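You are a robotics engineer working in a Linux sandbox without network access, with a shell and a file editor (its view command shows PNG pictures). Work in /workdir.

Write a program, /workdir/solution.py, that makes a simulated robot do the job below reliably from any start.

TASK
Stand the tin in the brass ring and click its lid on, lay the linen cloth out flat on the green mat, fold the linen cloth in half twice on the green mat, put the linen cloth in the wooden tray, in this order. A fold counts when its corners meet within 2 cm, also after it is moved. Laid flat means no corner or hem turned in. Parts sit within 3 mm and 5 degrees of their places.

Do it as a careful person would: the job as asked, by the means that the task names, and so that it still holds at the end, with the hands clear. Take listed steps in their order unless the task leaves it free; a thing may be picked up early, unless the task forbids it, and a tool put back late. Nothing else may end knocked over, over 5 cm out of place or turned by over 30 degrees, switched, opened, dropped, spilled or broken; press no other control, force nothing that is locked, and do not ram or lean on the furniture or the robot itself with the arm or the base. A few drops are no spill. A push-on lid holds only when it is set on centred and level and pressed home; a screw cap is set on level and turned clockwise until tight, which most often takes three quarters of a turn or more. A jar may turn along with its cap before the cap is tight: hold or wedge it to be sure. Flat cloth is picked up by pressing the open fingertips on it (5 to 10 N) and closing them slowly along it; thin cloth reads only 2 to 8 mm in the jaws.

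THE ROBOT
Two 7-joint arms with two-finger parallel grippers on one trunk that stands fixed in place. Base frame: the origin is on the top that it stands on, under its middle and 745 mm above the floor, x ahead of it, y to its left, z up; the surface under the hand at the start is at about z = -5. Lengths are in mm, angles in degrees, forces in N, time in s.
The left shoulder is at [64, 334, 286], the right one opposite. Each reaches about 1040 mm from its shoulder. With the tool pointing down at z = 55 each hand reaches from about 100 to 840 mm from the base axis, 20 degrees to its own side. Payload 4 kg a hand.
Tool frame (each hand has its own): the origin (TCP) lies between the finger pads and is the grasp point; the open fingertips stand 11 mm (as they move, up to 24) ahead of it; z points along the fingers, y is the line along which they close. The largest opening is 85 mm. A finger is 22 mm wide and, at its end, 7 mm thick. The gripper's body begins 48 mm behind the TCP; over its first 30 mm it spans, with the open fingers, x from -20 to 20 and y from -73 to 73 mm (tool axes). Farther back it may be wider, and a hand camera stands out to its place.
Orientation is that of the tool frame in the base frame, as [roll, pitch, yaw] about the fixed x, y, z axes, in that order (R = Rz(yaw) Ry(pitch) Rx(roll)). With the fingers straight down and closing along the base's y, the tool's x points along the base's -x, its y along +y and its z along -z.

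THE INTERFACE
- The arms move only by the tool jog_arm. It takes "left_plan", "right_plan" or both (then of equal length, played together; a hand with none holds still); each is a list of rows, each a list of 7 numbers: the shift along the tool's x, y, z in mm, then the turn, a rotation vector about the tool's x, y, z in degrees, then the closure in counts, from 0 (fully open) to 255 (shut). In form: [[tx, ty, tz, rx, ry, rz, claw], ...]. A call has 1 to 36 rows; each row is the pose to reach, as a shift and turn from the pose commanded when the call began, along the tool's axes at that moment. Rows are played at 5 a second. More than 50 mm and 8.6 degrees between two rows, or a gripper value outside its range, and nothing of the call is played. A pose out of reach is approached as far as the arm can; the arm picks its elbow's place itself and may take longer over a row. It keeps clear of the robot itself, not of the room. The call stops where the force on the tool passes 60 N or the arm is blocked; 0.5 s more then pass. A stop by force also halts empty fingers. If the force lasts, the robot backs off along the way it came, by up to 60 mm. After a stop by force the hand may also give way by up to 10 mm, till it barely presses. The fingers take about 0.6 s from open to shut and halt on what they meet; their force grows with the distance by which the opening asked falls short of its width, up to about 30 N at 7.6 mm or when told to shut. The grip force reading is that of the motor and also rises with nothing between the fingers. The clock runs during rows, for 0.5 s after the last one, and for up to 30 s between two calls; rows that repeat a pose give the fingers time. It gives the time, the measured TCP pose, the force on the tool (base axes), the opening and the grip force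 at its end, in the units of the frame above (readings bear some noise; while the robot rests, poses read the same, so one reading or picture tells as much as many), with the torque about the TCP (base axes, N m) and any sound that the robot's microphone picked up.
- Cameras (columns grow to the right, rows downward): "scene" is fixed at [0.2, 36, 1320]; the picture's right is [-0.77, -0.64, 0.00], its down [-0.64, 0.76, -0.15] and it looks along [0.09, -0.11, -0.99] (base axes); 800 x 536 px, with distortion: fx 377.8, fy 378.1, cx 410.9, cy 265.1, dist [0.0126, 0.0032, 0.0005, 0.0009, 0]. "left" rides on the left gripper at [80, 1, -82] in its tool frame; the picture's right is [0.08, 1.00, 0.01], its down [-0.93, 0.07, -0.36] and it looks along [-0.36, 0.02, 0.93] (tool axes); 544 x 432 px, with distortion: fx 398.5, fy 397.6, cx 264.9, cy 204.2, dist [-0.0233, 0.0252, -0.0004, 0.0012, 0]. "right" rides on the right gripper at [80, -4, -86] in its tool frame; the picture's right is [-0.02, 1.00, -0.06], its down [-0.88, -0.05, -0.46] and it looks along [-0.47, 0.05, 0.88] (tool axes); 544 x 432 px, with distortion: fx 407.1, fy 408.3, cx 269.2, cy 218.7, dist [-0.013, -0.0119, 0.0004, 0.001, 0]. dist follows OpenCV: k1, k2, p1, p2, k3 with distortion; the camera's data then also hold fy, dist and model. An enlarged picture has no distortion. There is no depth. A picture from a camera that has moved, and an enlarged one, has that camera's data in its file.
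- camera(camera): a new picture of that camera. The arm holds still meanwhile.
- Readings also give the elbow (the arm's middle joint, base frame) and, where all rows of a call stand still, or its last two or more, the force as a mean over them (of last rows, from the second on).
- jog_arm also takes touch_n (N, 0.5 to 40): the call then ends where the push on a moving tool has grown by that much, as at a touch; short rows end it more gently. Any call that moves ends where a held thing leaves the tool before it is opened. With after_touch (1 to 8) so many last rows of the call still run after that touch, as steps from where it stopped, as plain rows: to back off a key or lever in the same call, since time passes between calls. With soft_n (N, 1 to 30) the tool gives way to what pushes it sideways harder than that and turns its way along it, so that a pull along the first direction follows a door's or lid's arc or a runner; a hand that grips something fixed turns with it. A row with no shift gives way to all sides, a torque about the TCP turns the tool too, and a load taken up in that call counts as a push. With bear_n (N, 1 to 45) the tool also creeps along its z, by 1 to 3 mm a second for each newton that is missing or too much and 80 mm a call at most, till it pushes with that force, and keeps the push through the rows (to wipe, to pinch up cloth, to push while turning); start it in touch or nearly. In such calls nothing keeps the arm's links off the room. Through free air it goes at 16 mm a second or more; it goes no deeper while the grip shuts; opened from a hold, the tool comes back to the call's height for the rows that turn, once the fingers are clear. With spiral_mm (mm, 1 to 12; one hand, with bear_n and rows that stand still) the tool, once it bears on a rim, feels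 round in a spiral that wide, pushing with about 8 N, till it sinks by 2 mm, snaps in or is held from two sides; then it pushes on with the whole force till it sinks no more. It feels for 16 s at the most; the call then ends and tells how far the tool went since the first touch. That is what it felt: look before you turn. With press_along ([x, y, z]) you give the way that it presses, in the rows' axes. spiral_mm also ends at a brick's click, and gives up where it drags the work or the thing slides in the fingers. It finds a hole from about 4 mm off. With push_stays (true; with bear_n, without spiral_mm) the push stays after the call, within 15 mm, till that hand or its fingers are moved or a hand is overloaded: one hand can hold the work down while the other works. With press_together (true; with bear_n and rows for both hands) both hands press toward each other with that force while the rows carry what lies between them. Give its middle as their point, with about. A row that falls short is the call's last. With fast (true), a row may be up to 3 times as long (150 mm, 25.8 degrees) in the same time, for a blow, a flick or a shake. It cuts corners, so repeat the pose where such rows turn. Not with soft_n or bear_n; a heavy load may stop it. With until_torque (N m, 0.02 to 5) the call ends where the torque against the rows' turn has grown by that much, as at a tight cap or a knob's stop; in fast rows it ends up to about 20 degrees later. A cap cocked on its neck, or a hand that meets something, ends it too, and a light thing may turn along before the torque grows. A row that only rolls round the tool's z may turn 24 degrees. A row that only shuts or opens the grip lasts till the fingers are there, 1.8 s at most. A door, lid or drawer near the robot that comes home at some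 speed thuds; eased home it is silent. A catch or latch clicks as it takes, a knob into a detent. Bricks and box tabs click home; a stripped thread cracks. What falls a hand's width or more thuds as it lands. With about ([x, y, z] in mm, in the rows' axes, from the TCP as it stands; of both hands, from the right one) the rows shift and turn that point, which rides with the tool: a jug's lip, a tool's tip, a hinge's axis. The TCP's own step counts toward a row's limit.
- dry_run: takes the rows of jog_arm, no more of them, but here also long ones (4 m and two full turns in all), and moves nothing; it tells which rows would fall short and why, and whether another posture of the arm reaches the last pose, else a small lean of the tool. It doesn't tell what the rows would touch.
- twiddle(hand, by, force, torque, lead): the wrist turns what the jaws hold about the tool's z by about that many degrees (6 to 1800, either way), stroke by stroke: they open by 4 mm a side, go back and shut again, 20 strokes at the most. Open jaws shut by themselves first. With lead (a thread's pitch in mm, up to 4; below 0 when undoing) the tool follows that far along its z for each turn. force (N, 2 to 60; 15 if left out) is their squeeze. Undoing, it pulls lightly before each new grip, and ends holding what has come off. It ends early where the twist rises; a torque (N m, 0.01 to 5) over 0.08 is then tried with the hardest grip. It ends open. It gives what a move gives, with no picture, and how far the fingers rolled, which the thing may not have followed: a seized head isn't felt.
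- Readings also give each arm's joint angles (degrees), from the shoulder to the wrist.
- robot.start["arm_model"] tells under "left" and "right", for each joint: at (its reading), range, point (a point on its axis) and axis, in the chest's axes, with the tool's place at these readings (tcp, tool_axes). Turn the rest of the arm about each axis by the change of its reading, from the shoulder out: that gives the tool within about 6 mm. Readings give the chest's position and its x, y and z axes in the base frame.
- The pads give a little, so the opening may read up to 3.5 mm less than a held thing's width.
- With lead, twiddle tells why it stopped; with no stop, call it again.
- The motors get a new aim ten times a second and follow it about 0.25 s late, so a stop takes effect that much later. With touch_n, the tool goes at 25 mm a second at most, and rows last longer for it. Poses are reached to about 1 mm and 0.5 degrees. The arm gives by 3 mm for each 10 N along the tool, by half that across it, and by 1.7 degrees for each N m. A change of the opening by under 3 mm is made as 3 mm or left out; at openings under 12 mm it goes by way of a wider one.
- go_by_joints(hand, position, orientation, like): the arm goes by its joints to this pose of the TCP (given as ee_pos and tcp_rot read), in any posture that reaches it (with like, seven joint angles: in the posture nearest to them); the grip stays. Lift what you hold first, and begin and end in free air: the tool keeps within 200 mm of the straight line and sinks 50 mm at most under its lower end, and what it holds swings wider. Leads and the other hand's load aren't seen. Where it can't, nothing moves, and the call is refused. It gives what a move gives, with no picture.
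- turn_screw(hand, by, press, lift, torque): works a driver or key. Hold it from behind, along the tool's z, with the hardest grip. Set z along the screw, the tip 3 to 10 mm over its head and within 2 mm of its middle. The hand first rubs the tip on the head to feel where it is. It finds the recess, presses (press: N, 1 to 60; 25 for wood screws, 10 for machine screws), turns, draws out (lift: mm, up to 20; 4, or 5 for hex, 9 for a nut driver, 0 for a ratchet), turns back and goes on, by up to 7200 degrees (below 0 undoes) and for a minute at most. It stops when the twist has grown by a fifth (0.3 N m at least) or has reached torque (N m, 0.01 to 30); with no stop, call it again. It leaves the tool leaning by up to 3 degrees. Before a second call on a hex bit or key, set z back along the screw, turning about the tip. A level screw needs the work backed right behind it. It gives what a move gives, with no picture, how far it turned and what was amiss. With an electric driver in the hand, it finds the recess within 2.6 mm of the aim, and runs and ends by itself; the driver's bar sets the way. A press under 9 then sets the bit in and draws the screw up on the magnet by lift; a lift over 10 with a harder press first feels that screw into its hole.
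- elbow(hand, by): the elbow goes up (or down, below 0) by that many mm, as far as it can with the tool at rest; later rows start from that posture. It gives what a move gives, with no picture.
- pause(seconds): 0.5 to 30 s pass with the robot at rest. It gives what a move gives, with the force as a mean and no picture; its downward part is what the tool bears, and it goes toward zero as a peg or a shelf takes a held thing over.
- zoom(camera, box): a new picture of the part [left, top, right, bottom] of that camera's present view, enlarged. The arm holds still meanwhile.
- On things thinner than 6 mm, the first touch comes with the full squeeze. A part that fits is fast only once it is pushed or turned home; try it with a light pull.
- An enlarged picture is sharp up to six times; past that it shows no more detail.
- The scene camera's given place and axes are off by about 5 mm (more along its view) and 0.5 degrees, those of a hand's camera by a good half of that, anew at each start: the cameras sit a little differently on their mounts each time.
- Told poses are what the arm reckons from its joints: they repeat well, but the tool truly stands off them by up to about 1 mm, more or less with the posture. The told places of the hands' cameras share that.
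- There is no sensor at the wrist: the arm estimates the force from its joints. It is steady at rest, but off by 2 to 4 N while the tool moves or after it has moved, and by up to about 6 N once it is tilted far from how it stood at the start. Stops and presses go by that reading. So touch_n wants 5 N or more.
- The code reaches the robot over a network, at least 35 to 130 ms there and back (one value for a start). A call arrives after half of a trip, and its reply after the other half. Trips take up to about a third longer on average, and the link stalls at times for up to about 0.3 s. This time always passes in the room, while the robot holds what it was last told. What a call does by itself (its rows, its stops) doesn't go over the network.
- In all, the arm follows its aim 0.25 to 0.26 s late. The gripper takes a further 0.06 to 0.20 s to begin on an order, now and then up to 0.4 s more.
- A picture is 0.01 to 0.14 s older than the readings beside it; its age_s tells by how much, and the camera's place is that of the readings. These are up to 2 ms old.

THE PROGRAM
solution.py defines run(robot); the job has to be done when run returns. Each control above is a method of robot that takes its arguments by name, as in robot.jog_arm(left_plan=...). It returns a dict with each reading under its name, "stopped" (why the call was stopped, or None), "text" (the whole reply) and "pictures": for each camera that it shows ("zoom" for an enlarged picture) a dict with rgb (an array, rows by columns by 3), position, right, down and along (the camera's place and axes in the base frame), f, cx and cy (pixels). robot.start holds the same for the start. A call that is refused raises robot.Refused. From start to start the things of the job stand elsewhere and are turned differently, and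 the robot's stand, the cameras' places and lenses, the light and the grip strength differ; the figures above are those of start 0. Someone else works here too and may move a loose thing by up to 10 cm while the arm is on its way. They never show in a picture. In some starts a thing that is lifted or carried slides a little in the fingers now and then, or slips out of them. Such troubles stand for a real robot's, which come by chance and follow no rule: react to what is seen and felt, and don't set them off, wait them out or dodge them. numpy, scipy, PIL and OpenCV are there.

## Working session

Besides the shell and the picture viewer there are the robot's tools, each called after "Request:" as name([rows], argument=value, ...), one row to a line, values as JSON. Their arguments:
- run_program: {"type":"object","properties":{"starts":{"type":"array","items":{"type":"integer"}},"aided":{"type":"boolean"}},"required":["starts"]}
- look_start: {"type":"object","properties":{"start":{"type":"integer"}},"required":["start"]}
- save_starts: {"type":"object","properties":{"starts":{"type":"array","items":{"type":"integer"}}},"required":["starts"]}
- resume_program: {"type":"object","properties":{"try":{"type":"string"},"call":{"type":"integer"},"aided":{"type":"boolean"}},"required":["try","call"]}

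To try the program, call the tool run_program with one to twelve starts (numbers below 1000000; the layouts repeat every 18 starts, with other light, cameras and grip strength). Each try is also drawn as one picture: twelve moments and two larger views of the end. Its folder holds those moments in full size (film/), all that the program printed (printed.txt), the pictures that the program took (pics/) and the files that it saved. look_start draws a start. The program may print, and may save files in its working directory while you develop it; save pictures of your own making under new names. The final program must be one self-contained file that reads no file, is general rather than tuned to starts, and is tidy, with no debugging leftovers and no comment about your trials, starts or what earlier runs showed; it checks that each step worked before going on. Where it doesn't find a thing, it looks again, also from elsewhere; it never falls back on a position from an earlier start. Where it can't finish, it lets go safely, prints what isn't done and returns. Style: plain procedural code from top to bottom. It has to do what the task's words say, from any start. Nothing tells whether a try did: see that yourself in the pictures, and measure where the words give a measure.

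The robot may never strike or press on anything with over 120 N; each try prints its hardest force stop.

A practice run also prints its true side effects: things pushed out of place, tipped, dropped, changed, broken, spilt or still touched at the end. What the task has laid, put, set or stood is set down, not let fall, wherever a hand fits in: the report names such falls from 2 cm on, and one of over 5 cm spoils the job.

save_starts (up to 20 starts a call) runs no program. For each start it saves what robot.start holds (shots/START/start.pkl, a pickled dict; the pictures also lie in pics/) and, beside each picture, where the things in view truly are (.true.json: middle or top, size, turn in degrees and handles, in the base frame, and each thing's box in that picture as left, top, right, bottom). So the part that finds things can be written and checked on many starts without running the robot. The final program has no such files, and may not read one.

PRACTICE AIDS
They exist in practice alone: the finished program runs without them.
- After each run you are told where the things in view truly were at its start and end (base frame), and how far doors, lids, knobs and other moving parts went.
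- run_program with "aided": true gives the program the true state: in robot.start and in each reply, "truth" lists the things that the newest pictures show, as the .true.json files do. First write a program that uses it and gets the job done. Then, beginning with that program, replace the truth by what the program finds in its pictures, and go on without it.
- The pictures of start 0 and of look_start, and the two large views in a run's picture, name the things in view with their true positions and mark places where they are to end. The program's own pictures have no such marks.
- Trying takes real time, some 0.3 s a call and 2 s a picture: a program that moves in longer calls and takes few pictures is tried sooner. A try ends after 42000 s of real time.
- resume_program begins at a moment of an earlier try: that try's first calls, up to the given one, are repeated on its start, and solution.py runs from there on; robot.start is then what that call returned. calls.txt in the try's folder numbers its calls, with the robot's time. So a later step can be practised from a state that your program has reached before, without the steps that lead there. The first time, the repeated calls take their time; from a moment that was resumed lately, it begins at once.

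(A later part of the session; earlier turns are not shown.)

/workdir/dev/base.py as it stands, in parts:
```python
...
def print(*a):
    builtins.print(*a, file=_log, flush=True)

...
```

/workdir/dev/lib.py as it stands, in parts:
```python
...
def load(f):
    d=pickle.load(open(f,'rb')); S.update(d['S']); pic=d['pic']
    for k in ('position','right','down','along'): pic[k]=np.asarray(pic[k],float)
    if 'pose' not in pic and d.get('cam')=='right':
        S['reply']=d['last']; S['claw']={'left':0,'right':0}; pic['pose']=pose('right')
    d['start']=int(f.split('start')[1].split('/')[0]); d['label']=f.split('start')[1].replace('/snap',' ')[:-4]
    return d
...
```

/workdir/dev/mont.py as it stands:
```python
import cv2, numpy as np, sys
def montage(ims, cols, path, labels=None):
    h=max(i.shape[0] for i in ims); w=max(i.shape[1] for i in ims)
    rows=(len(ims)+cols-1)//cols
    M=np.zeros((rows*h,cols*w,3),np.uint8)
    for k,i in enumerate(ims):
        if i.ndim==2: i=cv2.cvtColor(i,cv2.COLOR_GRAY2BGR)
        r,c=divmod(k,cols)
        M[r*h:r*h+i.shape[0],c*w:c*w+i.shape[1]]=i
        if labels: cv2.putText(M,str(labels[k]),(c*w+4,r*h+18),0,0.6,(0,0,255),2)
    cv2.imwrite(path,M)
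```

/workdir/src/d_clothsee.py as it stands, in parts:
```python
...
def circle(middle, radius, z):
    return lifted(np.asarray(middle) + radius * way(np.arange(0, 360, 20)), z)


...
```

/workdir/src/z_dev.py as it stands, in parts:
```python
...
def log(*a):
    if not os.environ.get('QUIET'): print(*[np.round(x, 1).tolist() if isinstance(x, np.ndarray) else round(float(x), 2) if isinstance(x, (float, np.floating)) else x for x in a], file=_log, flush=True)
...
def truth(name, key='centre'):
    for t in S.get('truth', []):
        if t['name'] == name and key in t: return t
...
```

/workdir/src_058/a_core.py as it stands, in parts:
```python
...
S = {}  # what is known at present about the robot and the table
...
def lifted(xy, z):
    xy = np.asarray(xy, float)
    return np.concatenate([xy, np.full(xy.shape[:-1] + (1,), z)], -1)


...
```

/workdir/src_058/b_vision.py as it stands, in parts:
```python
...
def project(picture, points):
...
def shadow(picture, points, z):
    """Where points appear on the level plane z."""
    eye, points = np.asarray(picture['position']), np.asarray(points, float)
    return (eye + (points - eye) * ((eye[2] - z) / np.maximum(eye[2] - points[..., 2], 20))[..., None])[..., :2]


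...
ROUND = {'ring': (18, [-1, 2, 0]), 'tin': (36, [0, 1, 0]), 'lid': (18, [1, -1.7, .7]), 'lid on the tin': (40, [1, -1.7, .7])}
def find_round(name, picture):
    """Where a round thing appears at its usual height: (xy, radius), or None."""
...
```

View /workdir/out/m1.png

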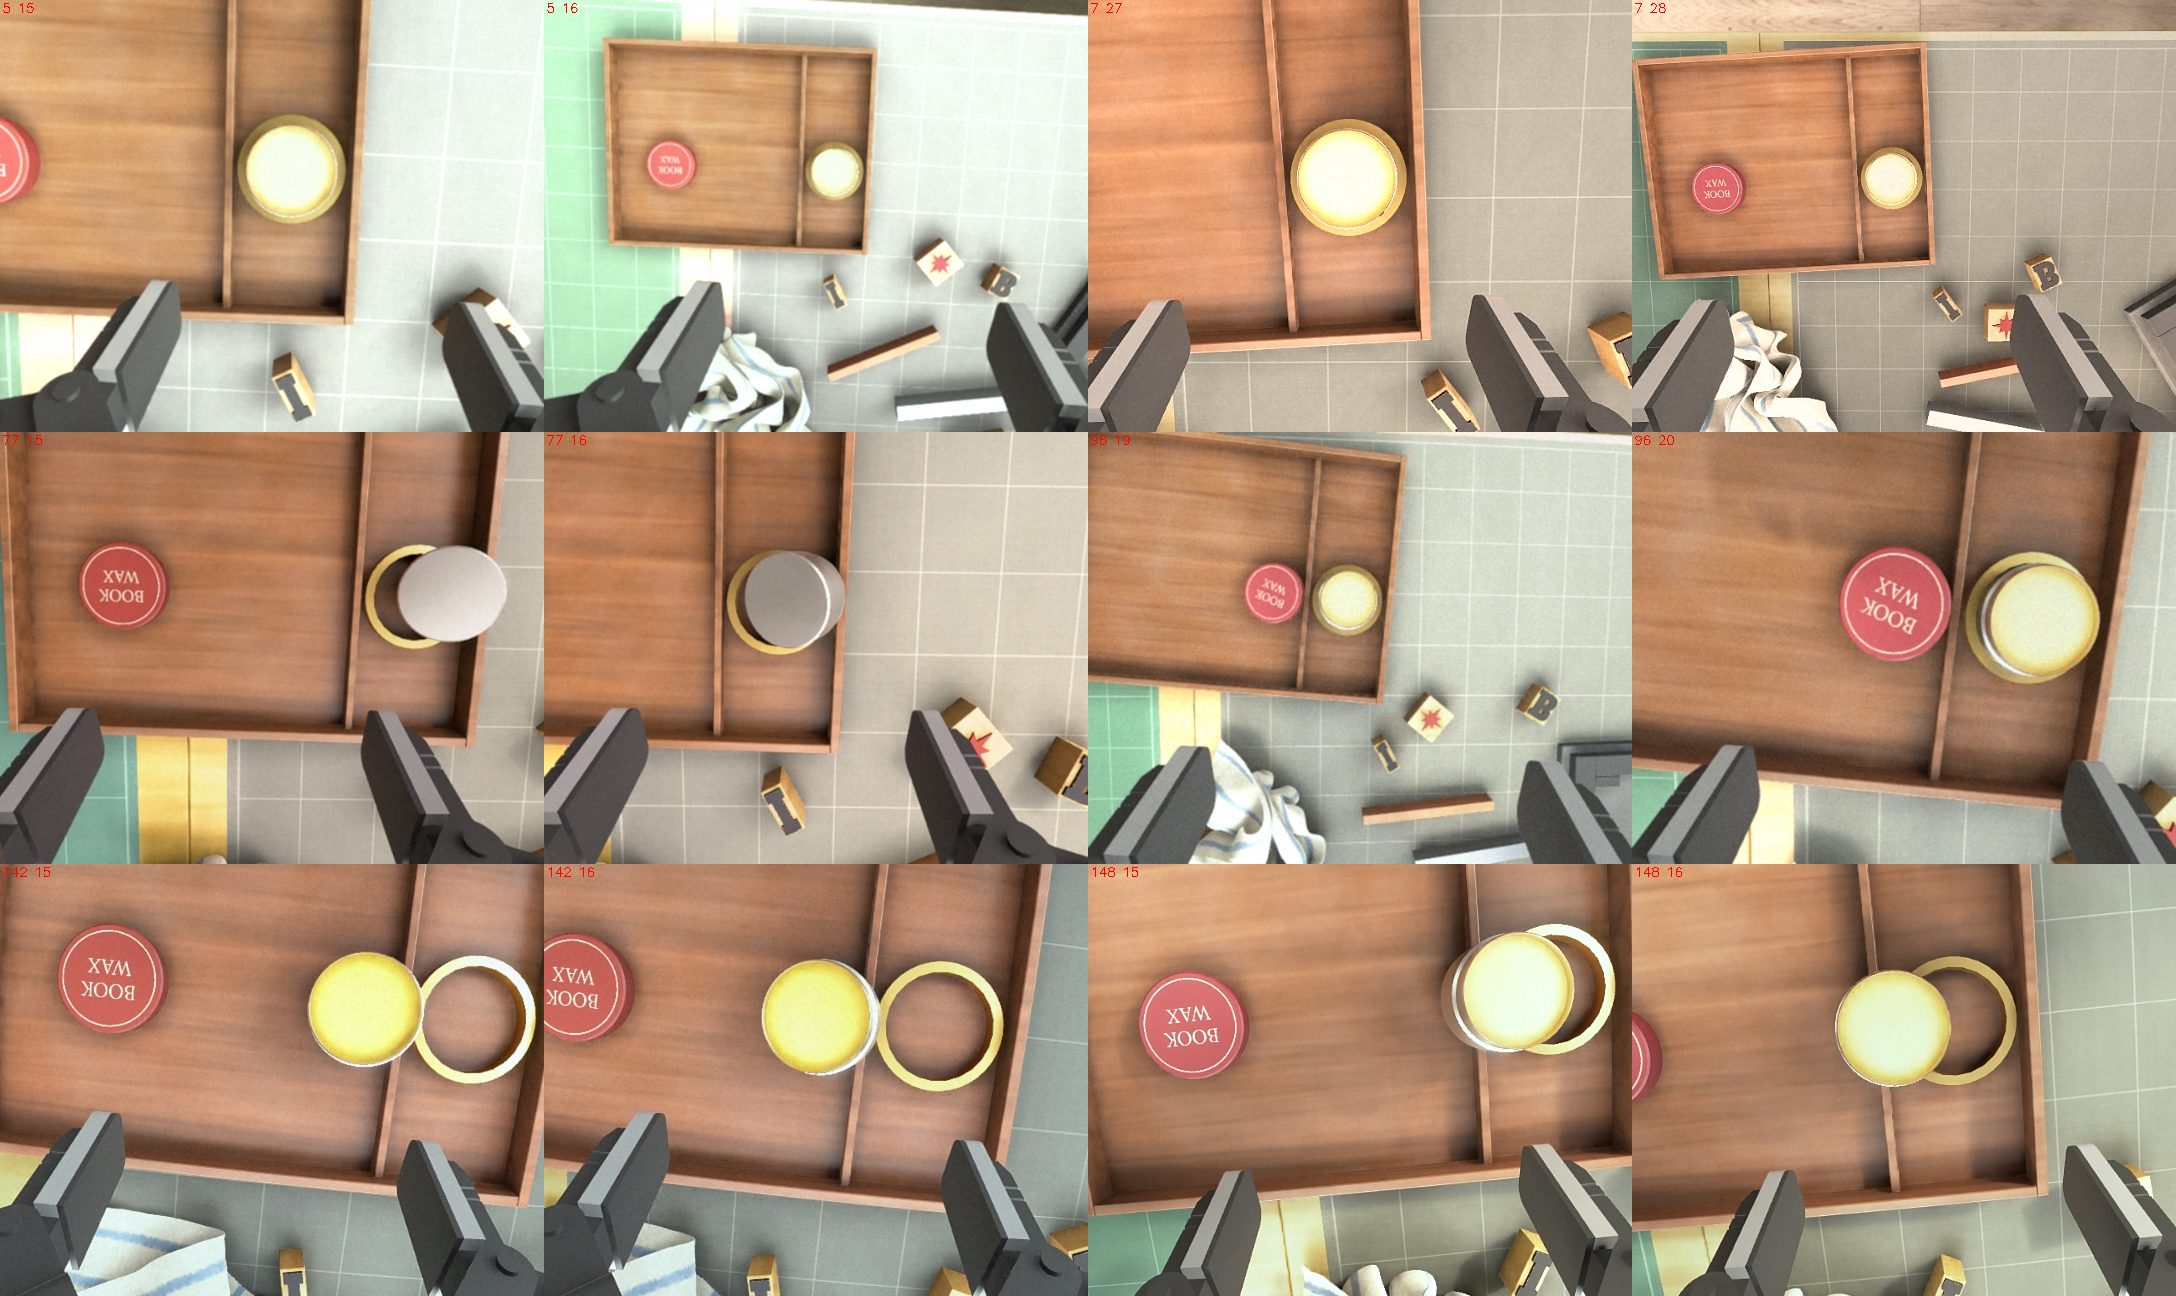

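```bash
cd /workdir/dev && cat > t28.py <<'E'
import os; os.environ['QUIET']='1'
from lib import *
import re, collections
from multiprocessing import Pool
def job(r):
    out=[]; L=open(r+'/log.txt').read().split('\n'); d=None
    for l in L:
        if l.startswith('  snap'): n=int(l.split()[1]); d=None
        m=re.match(r'    round (.*) (\S+)$',l)
        if m and m[1]!='ring':
            if d is None: d=load(f'{r}/snap{n:02d}.pkl')
            t=truth('wax tin' if m[1]=='tin' else 'tin lid'); vis=False
            if t:
                px=project(d['pic'],circle(t['centre'][:2],36,t['foot_top_z'][1])); vis=bool((px>0).all() and (px<[544,300]).all()); 
                if not vis: vis=None
            out.append((m[1],vis,float(m[2]),d['label']))
        elif m: out.append(('ring',True,float(m[2]),r[-6:]))
    return out
R=[r for r in sorted(glob.glob('/workdir/runs/0[456]*')) if os.path.exists(r+'/log.txt')]
with Pool(8) as p: A=sum(p.map(job,R),[])
for name in ('lid','lid on the tin','tin','ring'):
    for vis in (True,None,False):
        v=sorted((a[2],a[3]) for a in A if a[0]==name and a[1]==vis)
        print(name,vis,len(v),v[:12] if vis else v[-8:] if vis is False else np.histogram([x[0] for x in v],np.arange(0,.4,.02))[0])
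E
python3 t28.py
```

```text
lid True 499 [(0.13, '145 02'), (0.15, '145 14'), (0.16, '145 06'), (0.16, '145 13'), (0.16, '145 16'), (0.16, '145 18'), (0.17, '114 13'), (0.18, '114 02'), (0.18, '114 17'), (0.19, '114 03'), (0.19, '151 02'), (0.2, '58 17')]
lid None 242 [65 47  6  4  1  3  4  1  6  5  3  1  2  3  6  2  8  8 16]
lid False 0 []
lid on the tin True 190 [(0.19, '153 21'), (0.2, '153 36'), (0.2, '58 22'), (0.21, '64 21'), (0.23, '114 22'), (0.25, '102 48'), (0.25, '58 21'), (0.26, '102 21'), (0.27, '124 21'), (0.27, '124 67'), (0.27, '155 21'), (0.28, '121 57')]
lid on the tin None 0 [0 0 0 0 0 0 0 0 0 0 0 0 0 0 0 0 0 0 0]
lid on the tin False 0 []
tin True 246 [(0.13, '77 20'), (0.14, '77 16'), (0.14, '77 18'), (0.18, '77 21'), (0.19, '77 19'), (0.2, '77 17'), (0.24, '114 11'), (0.28, '77 22'), (0.3, '114 10'), (0.33, '64 14'), (0.35, '124 10'), (0.36, '124 15')]
tin None 84 [0 0 0 0 0 0 0 0 0 0 0 2 0 1 0 3 2 1 2]
tin False 0 []
ring True 591 [(0.0, 'tart58'), (0.28, 'art129'), (0.3, 'art124'), (0.31, 'art124'), (0.31, 'art140'), (0.32, 'art129'), (0.32, 'art140'), (0.32, 'art143'), (0.33, 'art107'), (0.33, 'art124'), (0.33, 'art129'), (0.33, 'art140')]
ring None 0 [0 0 0 0 0 0 0 0 0 0 0 0 0 0 0 0 0 0 0]
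ring False 0 []
```

```bash
cd /workdir/dev && nproc && cat > t29.py <<'E'
import os; os.environ['QUIET']='1'
from lib import *
import lib, re
from multiprocessing import Pool
cv2.setNumThreads(1)
MIX=[[1,-1.7,.7],[.7,-2,1.3],[.4,-2,1.6],[.5,-2.2,1.4],[0,-2,2],[1,-2.2,1.2]]
last=[]
lib.log=lambda *a: last.append(a)
lib.fit_circle=lambda n,p,xy,r:(xy,r)
def job(r):
    out=[]
    for f in sorted(glob.glob(r+'/snap*.pkl'))[:26]:
        d=load(f); t=truth('tin lid'); vis=False; name='lid'
        if 'pose' not in d['pic']: continue
        if t:
            px=project(d['pic'],circle(t['centre'][:2],36,t['foot_top_z'][1])); vis=bool((px>0).all() and (px<[544,300]).all())
            if not vis: continue
            if t['centre'][2]-S['z0']>25: name='lid on the tin'
        sc=[]
        for m in MIX:
            ROUND[name]=(ROUND[name][0],m); find_round(name,d['pic']); sc.append(last[-1][-1])
        out.append((vis,sc,d['label']))
    return out
R=[glob.glob(f'/workdir/runs/0[456]*_start{s}')[0] for s in (145,114,151,58,153,64,102,124,129,146,147,140)]
with Pool(6) as p: A=sum(p.map(job,R),[])
for k,m in enumerate(MIX):
    print(m,'pos',sorted((a[1][k],a[2]) for a in A if a[0])[:6],'neg',sorted((a[1][k],a[2]) for a in A if not a[0])[-4:])
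E
time python3 t29.py
```

```text
2
[1, -1.7, 0.7] pos [(0.13, '145 02'), (0.14, '145 01'), (0.15, '145 07'), (0.15, '145 14'), (0.16, '145 06'), (0.16, '145 08')] neg []
[0.7, -2, 1.3] pos [(0.16, '145 08'), (0.17, '145 16'), (0.22, '145 01'), (0.22, '145 14'), (0.23, '145 13'), (0.24, '145 02')] neg []
[0.4, -2, 1.6] pos [(0.16, '145 08'), (0.16, '145 16'), (0.2, '153 08'), (0.23, '147 08'), (0.24, '153 21'), (0.26, '124 08')] neg []
[0.5, -2.2, 1.4] pos [(0.13, '153 21'), (0.17, '145 08'), (0.18, '145 16'), (0.19, '102 21'), (0.19, '153 19'), (0.19, '58 22')] neg []
[0, -2, 2] pos [(0.12, '147 08'), (0.15, '145 16'), (0.15, '153 08'), (0.16, '145 08'), (0.21, '114 08'), (0.22, '153 01')] neg []
[1, -2.2, 1.2] pos [(0.18, '145 08'), (0.2, '145 16'), (0.21, '145 01'), (0.22, '145 02'), (0.22, '145 14'), (0.23, '114 13')] neg []
real	0m54.009s
user	1m34.727s
sys	0m9.880s
```

```bash
cd /workdir/dev && cat > t29.py <<'E'
import os; os.environ['QUIET']='1'
from lib import *
import lib, re
from multiprocessing import Pool
cv2.setNumThreads(1)
MIX=[[1,-1.7,.7],[.7,-2,1.3],[.85,-2.1,1.25]]
last=[]
lib.log=lambda *a: last.append(a)
lib.fit_circle=lambda n,p,xy,r:(xy,r)
_pv=plan_view
def pv(*a,**k):
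    v=_pv(*a,**k); v['seen']&=np.linalg.norm(v['grid']-HIDE[0],axis=-1)>6; return v
lib.plan_view=pv; HIDE=[0]
def job(r):
    out=[]
    for f in sorted(glob.glob(r+'/snap*.pkl'))[:26]:
        d=load(f); t=truth('tin lid')
        if 'pose' not in d['pic']: continue
        HIDE[0]=shadow(d['pic'],lifted(t['centre'][:2],t['foot_top_z'][1]),S['z0']+18) if t else np.array([9e3,0])
        sc=[]
        for m in MIX:
            ROUND['lid']=(18,m); find_round('lid',d['pic']); sc.append(last[-1][-1])
        out.append((0,sc,d['label']))
    return out
R=[glob.glob(f'/workdir/runs/0[456]*_start{s}')[0] for s in (145,114,151,58,153,64,102,124,129,146,147,140,142,96,77,160,161)]
with Pool(2) as p: A=sum(p.map(job,R),[])
for k,m in enumerate(MIX):
    print(m,'neg',sorted((a[1][k],a[2]) for a in A if not a[0])[-8:])
E
time python3 t29.py
```

```text
[1, -1.7, 0.7] neg [(0.11, '153 25'), (0.12, '114 24'), (0.13, '147 107'), (0.14, '147 100'), (0.14, '147 102'), (0.14, '147 103'), (0.14, '147 105'), (0.14, '147 109')]
[0.7, -2, 1.3] neg [(0.17, '124 03'), (0.17, '124 06'), (0.18, '124 02'), (0.18, '124 10'), (0.2, '124 04'), (0.2, '124 05'), (0.2, '124 13'), (0.22, '124 15')]
[0.85, -2.1, 1.25] neg [(0.15, '147 107'), (0.16, '124 04'), (0.16, '147 100'), (0.16, '147 102'), (0.16, '147 105'), (0.16, '147 109'), (0.17, '124 15'), (0.17, '147 103')]
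real	0m56.892s
user	1m40.996s
sys	0m8.988s
```

```bash
cd /workdir/dev && cat fin.sh; for s in 147 144 151 155; do echo == $s; sh fin.sh ../runs/063_start$s | cut -c1-170; done
```

```text
grep -h "^   true\|^   seen\|^smooth\|^square\|^pull \|^span\|^pressing\|^slid\|MISH\|NOTE\|CRASH\|Error" $1/log.txt | sed 's/\.0//g; s/hidden \([0-9]*\).*/h\1/' | awk '/^pressing|^slid/{i=index($0," F ");j=index($0,"] w");printf "%s%s ",$2,substr($0,i+3,j-i-2);n=1;next} {if(n)print ""; n=0} /^   true/{printf "%s",$0;next} {print}'
== 147
NOTE edge 12
   seen [35, 324, 31, 313] skew -96 -7 wavy 39.3 blunt 74.1 h0
span 238.54 g
   seen [200, 307, 0, 350] skew 63 43 wavy 27.6 blunt 21.1 h0
span 234.24 g
   seen [266, 303, 257, 312] skew 18 8 wavy 18.9 blunt 11.4 h57
span 278.4 I
   seen [239, 317, 264, 334] skew 11 7 wavy 9.8 blunt 7.9 h0
span 308.88 O
   seen [228, 319, 227, 336] skew 1 -11 wavy 12.8 blunt 2.6 h340
pull back [143, -212] [-131, -220] -120.37
l[1.3, 0.7, 3.9] r[0, 1, 4.9] 
   true [332, 306, 328, 335] skew -12 z [0, 0, 0, 1]   seen [332, 317, 331, 337] skew -7 -15 wavy 8 blunt 5.7 h0
smooth [-167, -353] [160, -349]
r[-1.5, -0.3, 0.7] l[2.4, -2.6, 12.4] 
   true [320, 324, 328, 334] skew 4 z [0, 1, 0, 1]   seen [321, 334, 332, 334] skew 12 2 wavy 6.5 blunt 5.7 h0
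smooth [153, -32] [143, -351]
l[0.3, -0.6, 2.6] r[-0.1, -3, 15.5] 
   true [335, 318, 325, 336] skew 3 z [0, 0, 0, 1]   seen [335, 328, 327, 338] skew 8 3 wavy 5.1 blunt 5.7 h0
smooth [-191, -24] [-186, -357]
l[1.2, -0.3, -0.3] r[-3.3, -2.2, 13.4] 
   true [332, 318, 330, 334] skew 4 z [0, 0, 0, 1]   seen [333, 327, 334, 336] skew 8 2 wavy 5.6 blunt 5.7 h0
smooth [152, -20] [-188, -19]
l[1.2, -0.3, -0.5] r[-1.4, -0.9, 8.4] 
   true [330, 318, 330, 339] skew 6 z [0, 0, 0, 1]   seen [332, 328, 334, 340] skew 9 3 wavy 6.2 blunt 4.8 h0
smooth [143, -350] [-187, -356]
l[1.8, 0.6, 0.7] r[-3.9, -0.9, 16.2] 
   true [323, 329, 328, 340] skew 2 z [0, 0, 0, 1]   seen [323, 338, 331, 340] skew 9 2 wavy 5.8 blunt 4.2 h0
smooth [149, -347] [153, -21]
r[-0.7, 0.7, -0.7] l[0.4, 0.7, 17.2] 
   true [337, 322, 327, 339] skew 1 z [0, 0, 0, 1]   seen [335, 330, 331, 340] skew 4 1 wavy 4.8 blunt 4.4 h0
   seen [299, 161, 298, 164] skew -5 1 wavy 3.1 blunt 3.3 h169
NOTE excess [-2, -2] wavy 3 blunt 3 gap 8
MISHAP the end of the cloth does not lie at the table's edge
   seen [297, 162, 296, 164] skew -7 -0 wavy 1.9 blunt 3.9 h169
pull in [86, -30] [-42, -30]
l[2, 1.1, 6] 
   seen [332, 156, 332, 156] skew -5 -1 wavy 2.8 blunt 4 h0
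span 291.89 I
   true [334, 321, 332, 336] skew -4 z [0, 2, 0, 1]   seen [335, 325, 335, 339] skew -2 -5 wavy 4.6 blunt 3.5 h0
smooth [-166, -349] [166, -350]
r[-1.4, -0.8, -0.4] l[1.4, 2.9, 14.3] 
   true [333, 331, 328, 335] skew 1 z [0, 0, 0, 1]   seen [333, 336, 331, 338] skew 2 0 wavy 4.8 blunt 2.7 h0
   seen [297, 159, 299, 165] skew -4 2 wavy 2.8 blunt 3.5 h170
NOTE excess [-2, -0] wavy 3 blunt 4 gap 7
NOTE shift -10 -17.5 7.5
   seen [169, 174, 145, 173] skew -18 -17 wavy 4.3 blunt 4.4 h0
NOTE excess [7, 7, -12, 7] wavy 4 blunt 4 gap 24
MISHAP the folded cloth's corners do not meet
   seen [167, 175, 145, 171] skew -18 -17 wavy 3.5 blunt 3.9 h0
span 150.95 g
   seen [260, 166, 297, 240] skew -136 -90 wavy 18.4 blunt 29.4 h0
span 220.94 g
   seen [260, 285, 273, 287] skew 19 25 wavy 12.2 blunt 12.5 h0
span 273.84 g
   seen [272, 294, 293, 259] skew 5 -7 wavy 9 blunt 8.7 h0
span 268.86 g
   seen [260, 300, 254, 263] skew -23 -24 wavy 6.5 blunt 8.1 h0
span 232.85 g
   seen [222, 276, 227, 274] skew -6 -1 wavy 12 blunt 9.8 h0
span 270.99 g
   seen [317, 265, 304, 291] skew -1 -1 wavy 11.4 blunt 15.2 h0
span 298.87 I
   seen [294, 330, 246, 318] skew -15 -6 wavy 15.7 blunt 17 h0
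span 2966 I
   true [278, 309, 287, 310] skew 39 z [5, 17, 6, 0]   seen [294, 322, 300, 319] skew 27 26 wavy 13.5 blunt 14.3 h0
smooth [-172, -74] [-161, -390]
l[0.7, 0.9, 0.7] r[-2.6, -1.7, 15.4] 
   true [276, 306, 296, 297] skew 52 z [3, 18, 6, 0]   seen [293, 318, 319, 312] skew 28 31 wavy 13.5 blunt 18.5 h0
smooth [164, -53] [165, -351]
l[0.7, 0.6, 0.6] r[-0.4, -0.9, 15.4] 
   true [287, 306, 295, 308] skew 57 z [1, 21, 7, 0]   seen [298, 323, 315, 325] skew 24 37 wavy 14 blunt 17.4 h0
smooth [164, -357] [163, -43]
r[-0.5, 0.2, -0.3] l[0.5, 1.3, 16.2] 
   true [326, 318, 292, 310] skew 25 z [1, 14, 8, 0]   seen [326, 324, 312, 327] skew 4 20 wavy 13.7 blunt 16.7 h0
smooth [-155, -65] [179, -63]
r[-2.1, -0.5, -1.2] l[1.6, -0.7, 16.3] 
   true [324, 317, 286, 308] skew 33 z [2, 15, 9, 1]   seen [327, 323, 303, 337] skew 3 19 wavy 19.4 blunt 17.4 h0
smooth [-160, -392] [-165, -69]
r[-0.4, -0.1, -0.1] l[-0.3, -1, 10.1] 
   true [325, 325, 296, 299] skew 40 z [1, 14, 1, 0]   seen [328, 329, 310, 328] skew 8 25 wavy 17.4 blunt 16.1 h0
smooth [175, -395] [-161, -405]
NOTE unreachable
smooth [167, -61] [-165, -75]
l[1.8, 0.3, 1.9] r[-2.6, -2.6, 10.2] 
   true [322, 324, 294, 308] skew 42 z [1, 14, 1, 0]   seen [325, 330, 310, 336] skew 11 28 wavy 17.5 blunt 16.2 h0
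span 298.21 I
   true [333, 329, 292, 308] skew 40 z [2, 9, 5, 0]   seen [334, 332, 308, 334] skew 12 30 wavy 17.1 blunt 16.5 h0
smooth [-134, -26] [-151, -352]
l[0.7, 0.8, 1.5] r[-1.5, 1, 13] 
   true [333, 326, 294, 302] skew 44 z [1, 9, 6, 0]   seen [334, 330, 320, 319] skew 13 34 wavy 10.7 blunt 19.2 h0
smooth [-126, -16] [208, -33]
r[-1.6, 0, 0.3] l[-1.1, 0.3, 17.9] 
   true [333, 328, 289, 306] skew 48 z [2, 9, 6, 0]   seen [334, 330, 302, 340] skew 17 35 wavy 21.2 blunt 16.9 h0
span 304.2 I
   true [308, 330, 330, 293] skew -38 z [0, 4, 9, 5]   seen [333, 330, 333, 308] skew -10 -23 wavy 19.3 blunt 16.8 h0
smooth [155, -19] [-173, -16]
l[1.1, 0.1, 0.9] r[-1.9, -1.2, 8.8] 
   true [302, 330, 329, 295] skew -39 z [0, 4, 9, 5]   seen [314, 330, 333, 325] skew -6 -26 wavy 11.4 blunt 20.8 h0
smooth [163, -23] [168, -353]
l[1.6, 0.2, 2] r[-0.6, -0.7, 15.2] 
   true [306, 325, 328, 295] skew -43 z [0, 4, 9, 4]   seen [335, 326, 331, 310] skew -12 -25 wavy 19.9 blunt 17.6 h0
smooth [171, -352] [-170, -351]
NOTE unreachable
smooth [171, -352] [157, -15]
r[-0.4, -0.5, -0.1] l[1.2, 2.2, 18.5] 
   true [306, 326, 328, 295] skew -44 z [0, 4, 9, 4]   seen [335, 328, 332, 311] skew -12 -27 wavy 19.4 blunt 17.8 h0
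smooth [-173, -16] [158, -15]
r[-2.4, 0.1, -0.3] l[0.8, 1.6, 16.5] 
   true [303, 326, 330, 298] skew -45 z [0, 4, 9, 1]   seen [331, 327, 334, 312] skew -10 -25 wavy 18.2 blunt 16.1 h0
smooth [-171, -352] [169, -348]
r[-2.3, -0.4, -0.8] l[0.3, 1.9, 15.2] 
   true [301, 333, 329, 295] skew -41 z [0, 4, 9, 1]   seen [330, 333, 333, 308] skew -10 -23 wavy 18.2 blunt 15.3 h0
span 3016 O
   seen [217, 338, 247, 328] skew 13 20 wavy 18.9 blunt 17.6 h332
pull back [142, -213] [-164, -237] -110.91
l[2.8, 1.2, 3.9] r[-1.2, 1.7, 4.3] 
   true [293, 307, 334, 325] skew 47 z [0, 0, 1, 10]   seen [306, 338, 337, 329] skew 14 33 wavy 17.2 blunt 16.7 h0
smooth [172, -355] [173, -28]
r[-1.7, -0.3, -0.8] l[-1.4, 2.1, 18.6] 
   true [294, 305, 334, 325] skew 47 z [0, 0, 1, 10]   seen [306, 337, 336, 329] skew 13 34 wavy 18.4 blunt 17.7 h0
smooth [170, -358] [-171, -368]
NOTE unreachable
smooth [172, -29] [170, -358]
l[0.9, 0.7, 1.4] r[-2.3, -2.9, 16.5] 
   true [298, 305, 334, 324] skew 48 z [0, 0, 1, 10]   seen [308, 337, 336, 328] skew 14 33 wavy 18 blunt 17.1 h0
smooth [-160, -24] [173, -28]
r[-2.5, -0.7, -1] l[-0.4, 2.2, 18.3] 
   true [296, 305, 332, 331] skew 45 z [0, 0, 1, 9]   seen [307, 336, 335, 335] skew 11 28 wavy 17.7 blunt 17.3 h0
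span 303.52 O
CRASH ile "solution.py", line 1280, in spread
    if time.time() - _t0 > LIMIT: raise RuntimeError('dev time limit')
RuntimeError: dev time limit
== 144
NOTE edge 10
   seen [163, 298, 49, 256] skew -52 -57 wavy 30 blunt 15.5 h0
span 263.55 g
   seen [112, 330, 273, 315] skew 55 39 wavy 14.2 blunt 22.8 h0
span 303.61 O
   seen [241, 305, 242, 331] skew 23 14 wavy 9 blunt 4.8 h335
pull back [130, -228] [-142, -226] -108.89
l[1.4, -0.6, 4.8] r[2.7, 2.4, 4.5] 
   true [325, 292, 327, 326] skew -3 z [5, 3, 0, 3]   seen [328, 302, 328, 327] skew 12 -5 wavy 11.1 blunt 9.3 h0
smooth [-152, -363] [161, -349]
r[-3.4, 4.8, 1.8] l[1.8, -1.1, 12.2] 
   true [312, 316, 325, 321] skew 1 z [4, 4, 0, 3]   seen [316, 328, 325, 322] skew 13 0 wavy 12 blunt 8 h0
smooth [164, -42] [-168, -31]
l[0.7, 0, 1.6] r[-1.2, -0.7, 10.1] 
   true [313, 314, 323, 334] skew 8 z [2, 4, 0, 2]   seen [318, 326, 323, 336] skew 19 8 wavy 7.2 blunt 7 h0
smooth [-178, -365] [-168, -32]
r[0.6, 3.3, -0.4] l[-1.1, 0.2, 9] 
   true [315, 320, 332, 329] skew 16 z [2, 4, 0, 2]   seen [319, 326, 337, 332] skew 21 13 wavy 6.9 blunt 4.1 h0
smooth [169, -42] [153, -357]
l[0.3, -1.6, 1] r[-1.5, -2.2, 18.8] 
   true [331, 318, 325, 325] skew 17 z [2, 4, 0, 2]   seen [335, 323, 329, 328] skew 22 14 wavy 8 blunt 5.3 h0
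smooth [156, -356] [-172, -367]
l[28.3, -27.4, -0.5] r[-21.4, 24.9, 20.2] 
   seen [1, 457, 332, 335] skew 160 122 wavy 24.8 blunt 30.7 h0
span 300.34 O
   seen [243, 331, 228, 330] skew -6 -6 wavy 7.5 blunt 5.2 h335
pull back [141, -233] [-154, -218] -110.26
l[1.3, -0.1, 5.4] r[1.8, 2.5, 2.7] 
   true [331, 330, 320, 325] skew -5 z [1, 2, 4, 2]   seen [335, 333, 325, 330] skew -7 -2 wavy 4.2 blunt 4.8 h0
smooth [-162, -19] [-165, -350]
l[-0.4, -2.6, 1.5] r[-0.8, 0.5, 15.2] 
   true [329, 328, 326, 326] skew -10 z [1, 2, 4, 2]   seen [332, 332, 329, 330] skew -9 -6 wavy 4.4 blunt 4.2 h0
   seen [298, 148, 303, 168] skew 12 5 wavy 7.1 blunt 7.5 h173
NOTE excess [-7, 7] wavy 7 blunt 8 gap 13
NOTE shift -10 -16.5 7.5
   seen [161, 160, 157, 170] skew 5 -4 wavy 6.9 blunt 11.4 h0
NOTE excess [3, 2, 3, 7] wavy 7 blunt 11 gap 19
MISHAP the folded cloth's corners do not meet
   seen [162, 160, 155, 168] skew 5 -4 wavy 6.5 blunt 11 h0
MISHAP the fingers got no cloth
   seen [165, 152, 156, 168] skew 7 1 wavy 4.6 blunt 7.8 h0
span 177.2 g
   seen [310, 148, 292, 142] skew 21 18 wavy 14.7 blunt 21.3 h0
span 277.63 g
   true [295, 316, 314, 312] skew 8 z [2, 1, 0, 2]   seen [296, 320, 322, 318] skew 2 12 wavy 12.6 blunt 6.2 h0
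smooth [164, -29] [169, -331]
l[-0.7, -2.2, 1] r[0.4, -0.7, 16.3] 
   true [327, 314, 313, 310] skew 6 z [3, 5, 0, 2]   seen [328, 319, 321, 316] skew 2 12 wavy 10.2 blunt 7 h51
smooth [155, -1] [-172, -29]
l[1.4, -1.1, 0.9] r[-1.1, -0.1, 9.9] 
   true [319, 315, 311, 328] skew 9 z [3, 4, 0, 3]   seen [322, 321, 319, 333] skew 6 15 wavy 8.5 blunt 7.2 h0
smooth [-168, -23] [-154, -337]
l[-0.1, -0.5, 0.9] r[-2.6, 3.9, 15.1] 
   true [319, 321, 327, 317] skew 7 z [2, 4, 0, 2]   seen [322, 326, 334, 322] skew 4 12 wavy 6.4 blunt 5.5 h59
smooth [-160, -7] [173, -9]
r[-0.9, 1.6, -0.3] l[-0.8, 1.2, 15.3] 
   true [319, 321, 319, 332] skew 4 z [3, 5, 0, 2]   seen [322, 326, 324, 336] skew 3 11 wavy 6.6 blunt 5.6 h0
smooth [169, -334] [172, -7]
r[1.3, 1.7, -0.8] l[-0.2, -0.8, 17.4] 
   true [331, 318, 317, 329] skew 1 z [3, 3, 0, 2]   seen [333, 324, 324, 333] skew -1 8 wavy 7.9 blunt 5.4 h0
smooth [167, -344] [-160, -337]
NOTE unreachable
smooth [-160, -337] [167, -344]
r[-8.7, 8.2, 2.1] l[6, -4.7, 10] 
   true [321, 325, 324, 324] skew -2 z [3, 2, 0, 2]   seen [325, 330, 327, 327] skew 2 4 wavy 6.9 blunt 5.3 h41
smooth [-215, -327] [-182, 0]
r[1.7, 1.3, -1.2] l[-1.4, -1.1, 9.8] 
   true [320, 321, 332, 325] skew 2 z [3, 2, 0, 2]   seen [324, 327, 336, 328] skew 4 6 wavy 5.4 blunt 5.5 h32
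span 310.14 I
   true [330, 335, 332, 325] skew 3 z [3, 2, 0, 1]   seen [333, 340, 335, 329] skew 4 7 wavy 4.8 blunt 3.8 h0
smooth [164, -14] [-167, -20]
l[1.2, 0.2, 2.1] r[-1.1, 0.5, 9.8] 
   true [326, 332, 329, 333] skew 4 z [4, 2, 0, 1]   seen [328, 337, 331, 337] skew 6 8 wavy 4.5 blunt 3.8 h0
smooth [174, -18] [171, -352]
l[0, 0.3, 0.3] r[-1, 1.1, 15.4] 
   true [332, 331, 328, 329] skew 4 z [3, 2, 0, 1]   seen [333, 335, 331, 333] skew 6 9 wavy 4.3 blunt 4.5 h0
square 9.33
l[4.7, 0, 11.4] r[-3.6, 0.5, 9.1] 
   true [332, 335, 333, 332] skew -2 z [3, 3, 0, 2]   seen [336, 339, 335, 337] skew -2 1 wavy 4 blunt 2.9 h0
   seen [298, 164, 305, 164] skew 1 3 wavy 3.6 blunt 3 h170
NOTE excess [-3, -0] wavy 4 blunt 3 gap 12
NOTE shift -0.5 -8 -6
   seen [174, 165, 168, 165] skew -0 4 wavy 6.8 blunt 7.7 h0
NOTE excess [9, 5, -1, 4] wavy 7 blunt 8 gap 27
   seen [142, 170, 140, 179] skew 0 -1 wavy 1.9 blunt 1.6 h184
NOTE excess [-0, 8] wavy 2 blunt 2 gap 28
   seen [135, 170, 130, 178] skew 2 0 wavy 2.2 blunt 1.4 h182
NOTE excess [0, 6] wavy 2 blunt 1 gap 28
   seen [165, 168, 164, 177] skew 1 -3 wavy 6.8 blunt 5.7 h0
NOTE excess [3, -2, -3, 9] wavy 7 blunt 6 gap 31
== 151
NOTE edge 12
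   seen [167, 247, 67, 276] skew 141 67 wavy 30.4 blunt 35.2 h0
span 237.16 g
   seen [123, 268, 202, 324] skew -14 -13 wavy 18.5 blunt 17.3 h0
span 298.17 O
   seen [247, 322, 259, 327] skew 5 -4 wavy 11 blunt 3.1 h331
pull back [148, -234] [-140, -248] -94.9
l[2.2, 1.4, 2.7] r[1.8, 2.6, 4.6] 
   true [327, 323, 325, 322] skew -2 z [14, 0, 0, 0]   seen [331, 323, 326, 327] skew 9 -5 wavy 8.1 blunt 7.6 h0
smooth [161, -15] [-172, -26]
l[1.3, -0.5, 0.8] r[-1.3, 0.1, 10.7] 
   true [326, 322, 324, 336] skew 8 z [10, 0, 0, 0]   seen [329, 324, 325, 339] skew 16 3 wavy 7.4 blunt 6.3 h0
smooth [171, -15] [159, -344]
l[0.2, -0.9, -0.2] r[0.7, -0.8, 17.1] 
   true [334, 320, 323, 332] skew 8 z [9, 0, 0, 0]   seen [337, 323, 324, 335] skew 16 4 wavy 7.4 blunt 6.3 h0
smooth [-159, -351] [-172, -27]
NOTE unreachable
smooth [-159, -351] [161, -343]
r[0.6, 1.5, 0.4] l[2.4, 0.9, 13.4] 
   true [328, 331, 323, 328] skew 8 z [9, 0, 1, 0]   seen [332, 334, 322, 332] skew 16 3 wavy 8.2 blunt 5 h0
smooth [-171, -24] [-176, -348]
l[-1.2, -0.9, -0.2] r[-0.7, 1.6, 17.7] 
   true [329, 325, 333, 327] skew 6 z [9, 0, 2, 0]   seen [333, 327, 334, 330] skew 14 1 wavy 5.2 blunt 4.4 h0
smooth [153, -345] [-178, -346]
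l[19.7, -19.5, 0.3] r[-11.3, 18.8, 18] 
   seen [248, 321, 246, 334] skew -38 -34 wavy 30.2 blunt 12 h0
span 306.78 O
   seen [247, 326, 245, 335] skew -17 -19 wavy 6.3 blunt 3 h339
pull back [158, -234] [-139, -232] -1039
l[1.3, 2, 2.8] r[2.3, 2.5, 2.9] 
   true [328, 323, 334, 329] skew -15 z [9, 0, 1, 0]   seen [331, 328, 333, 334] skew -14 -21 wavy 6.2 blunt 7.3 h0
smooth [161, -15] [162, -352]
l[0.6, 0.6, 0.6] r[2.9, 1.4, 15.1] 
   true [334, 323, 334, 331] skew -9 z [9, 0, 1, 0]   seen [339, 326, 334, 335] skew -12 -16 wavy 6 blunt 4.8 h0
smooth [-168, -345] [164, -351]
r[-0.2, 1.8, 0] l[1.8, 2.5, 13.1] 
   true [331, 328, 330, 330] skew -9 z [9, 0, 0, 0]   seen [336, 331, 330, 334] skew -10 -16 wavy 5.9 blunt 4.8 h0
square -15.63
l[0.6, -3.8, 11.9] r[1, 3.5, 12.6] 
   true [333, 332, 332, 332] skew 0 z [11, 0, 2, 0]   seen [337, 334, 333, 337] skew 0 -8 wavy 5.4 blunt 3.6 h0
square -7.57
l[-0.4, -2.9, 12.1] r[1.2, 5.1, 15.3] 
   true [332, 332, 333, 332] skew 3 z [11, 0, 3, 0]   seen [335, 335, 332, 337] skew 5 -3 wavy 5.4 blunt 3.2 h0
   seen [289, 163, 299, 166] skew 3 8 wavy 2.7 blunt 1.8 h173
NOTE excess [-7, -2] wavy 3 blunt 2 gap 15
NOTE shift -0.5 -4 -3
   seen [159, 171, 164, 168] skew 1 3 wavy 2.1 blunt 4.3 h0
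NOTE excess [-0, 2, 1, 2] wavy 2 blunt 4 gap 13
   seen [137, 164, 140, 167] skew -3 -5 wavy 3.1 blunt 2.9 h173
NOTE excess [2, 2] wavy 3 blunt 3 gap 13
   seen [131, 165, 134, 168] skew -4 -6 wavy 3.6 blunt 2.1 h172
NOTE excess [2, 1] wavy 4 blunt 2 gap 12
   seen [165, 164, 165, 158] skew 2 1 wavy 2.5 blunt 3 h0
NOTE excess [-2, 1, -3, -3] wavy 3 blunt 3 gap 11
== 155
NOTE edge 10
   seen [3, 336, 31, 329] skew -47 7 wavy 55.8 blunt 81.5 h0
span 300.57 g
   seen [10, 360, 257, 323] skew 55 40 wavy 27.4 blunt 18.6 h0
span 314.81 O
   seen [225, 312, 243, 325] skew -10 -7 wavy 10.7 blunt 3.9 h330
pull back [155, -216] [-124, -235] -110.43
l[1.3, 1.7, 4.1] r[1.1, 0.7, 4.7] 
   true [327, 303, 315, 329] skew 26 z [0, 2, 0, 2]   seen [330, 308, 326, 333] skew 30 20 wavy 12.9 blunt 6.3 h0
smooth [-156, -359] [155, -341]
r[-5.2, 7.4, 2.9] l[3.6, -4.2, 8.7] 
   true [305, 323, 317, 325] skew 27 z [0, 2, 0, 3]   seen [308, 330, 323, 328] skew 38 25 wavy 10.1 blunt 7.6 h156
smooth [148, -54] [106, -364]
NOTE unreachable
smooth [-222, -359] [-181, -29]
r[-0.3, -1.1, 0.7] l[-0.5, 0.4, 6.8] 
   true [304, 326, 328, 325] skew 35 z [0, 2, 0, 4]   seen [308, 330, 333, 329] skew 41 32 wavy 10.2 blunt 3.4 h86
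smooth [107, -363] [149, -54]
NOTE unreachable
smooth [149, -54] [-181, -29]
l[0.2, -0.5, 0.5] r[-1, -3, 12.1] 
   true [298, 325, 327, 333] skew 37 z [0, 2, 0, 4]   seen [302, 329, 333, 337] skew 42 33 wavy 11.8 blunt 3.9 h86
smooth [104, -364] [-217, -367]
NOTE unreachable
square 32.95
r[4.8, -1, 15.5] l[-3.1, 1.4, 6.4] 
   true [320, 328, 331, 334] skew 16 z [0, 2, 0, 3]   seen [323, 332, 336, 334] skew 17 14 wavy 8.7 blunt 2.9 h241
square 13.98
r[5.6, -1.7, 16] l[-1.8, -1.2, 5.9] 
   true [326, 328, 331, 332] skew 5 z [0, 2, 0, 3]   seen [329, 331, 336, 330] skew 5 4 wavy 6.8 blunt 2.4 h246
span 308.96 I
   true [335, 328, 324, 335] skew 3 z [0, 1, 0, 1]   seen [337, 333, 334, 339] skew -5 -5 wavy 8.4 blunt 3.6 h0
   seen [293, 147, 302, 168] skew -8 -5 wavy 9.6 blunt 10.4 h173
NOTE excess [-4, 2] wavy 10 blunt 10 gap 17
MISHAP the folded cloth's corners do not meet
   seen [293, 145, 302, 168] skew -8 -7 wavy 9.3 blunt 11.8 h173
pull in [49, -30] [-81, -30]
r[1.3, 0.1, 5] 
   seen [323, 147, 329, 161] skew -3 -1 wavy 10.6 blunt 11.7 h0
span 292.91 g
   seen [301, 335, 122, 236] skew -8 -31 wavy 58.5 blunt 46.8 h0
span 236.56 g
   true [327, 306, 297, 321] skew -3 z [0, 0, 0, 0]   seen [328, 312, 297, 330] skew -1 4 wavy 12.5 blunt 6.3 h24
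smooth [-167, -31] [-157, -325]
l[0.8, -0.5, -0.4] r[3.4, 2.5, 12.5] 
   true [326, 313, 272, 313] skew 37 z [0, 0, 4, -60]   seen [324, 312, 246, 347] skew 42 39 wavy 4.7 blunt 3.9 h431
pull in [156, -29] [-155, -31]
l[2.1, 1.6, 3.4] r[0.7, -0.4, 4.3] 
   seen [237, 307, 257, 332] skew 40 29 wavy 12 blunt 7.3 h0
span 311.79 O
   seen [241, 324, 243, 335] skew -5 -3 wavy 3.4 blunt 2.3 h339
pull back [143, -231] [-147, -232] -104.63
l[2.6, 1.8, 2.6] r[0.8, -0.7, 2.8] 
   true [333, 321, 336, 330] skew -2 z [1, 0, 2, 0]   seen [336, 325, 340, 337] skew 0 5 wavy 5.7 blunt 5.8 h0
smooth [-164, -349] [164, -350]
r[-0.5, -1.3, 0.8] l[-0.4, 2.9, 10.8] 
   true [329, 333, 331, 328] skew -2 z [1, 0, 2, 0]   seen [333, 337, 336, 336] skew 4 6 wavy 3.4 blunt 4.1 h0
square 6.32
l[4.3, -0.6, 9.2] r[-3, -1.6, 10.4] 
   true [333, 333, 335, 331] skew -10 z [0, 0, 2, 0]   seen [336, 338, 340, 340] skew -6 -2 wavy 3.9 blunt 3.8 h0
   seen [298, 165, 304, 165] skew 3 4 wavy 2.8 blunt 3 h170
NOTE excess [-4, 0] wavy 3 blunt 3 gap 17
NOTE shift -2 -3 -2.5
   seen [163, 171, 167, 169] skew 1 3 wavy 2.7 blunt 4.6 h0
NOTE excess [-2, 5, -0, 2] wavy 3 blunt 5 gap 14
   seen [133, 167, 130, 169] skew 1 -2 wavy 2.4 blunt 4.3 h173
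NOTE excess [1, -0] wavy 2 blunt 4 gap 14
   seen [166, 164, 164, 161] skew 4 5 wavy 2.7 blunt 3.9 h0
NOTE excess [0, -4, -5, -4] wavy 3 blunt 4 gap 10
```

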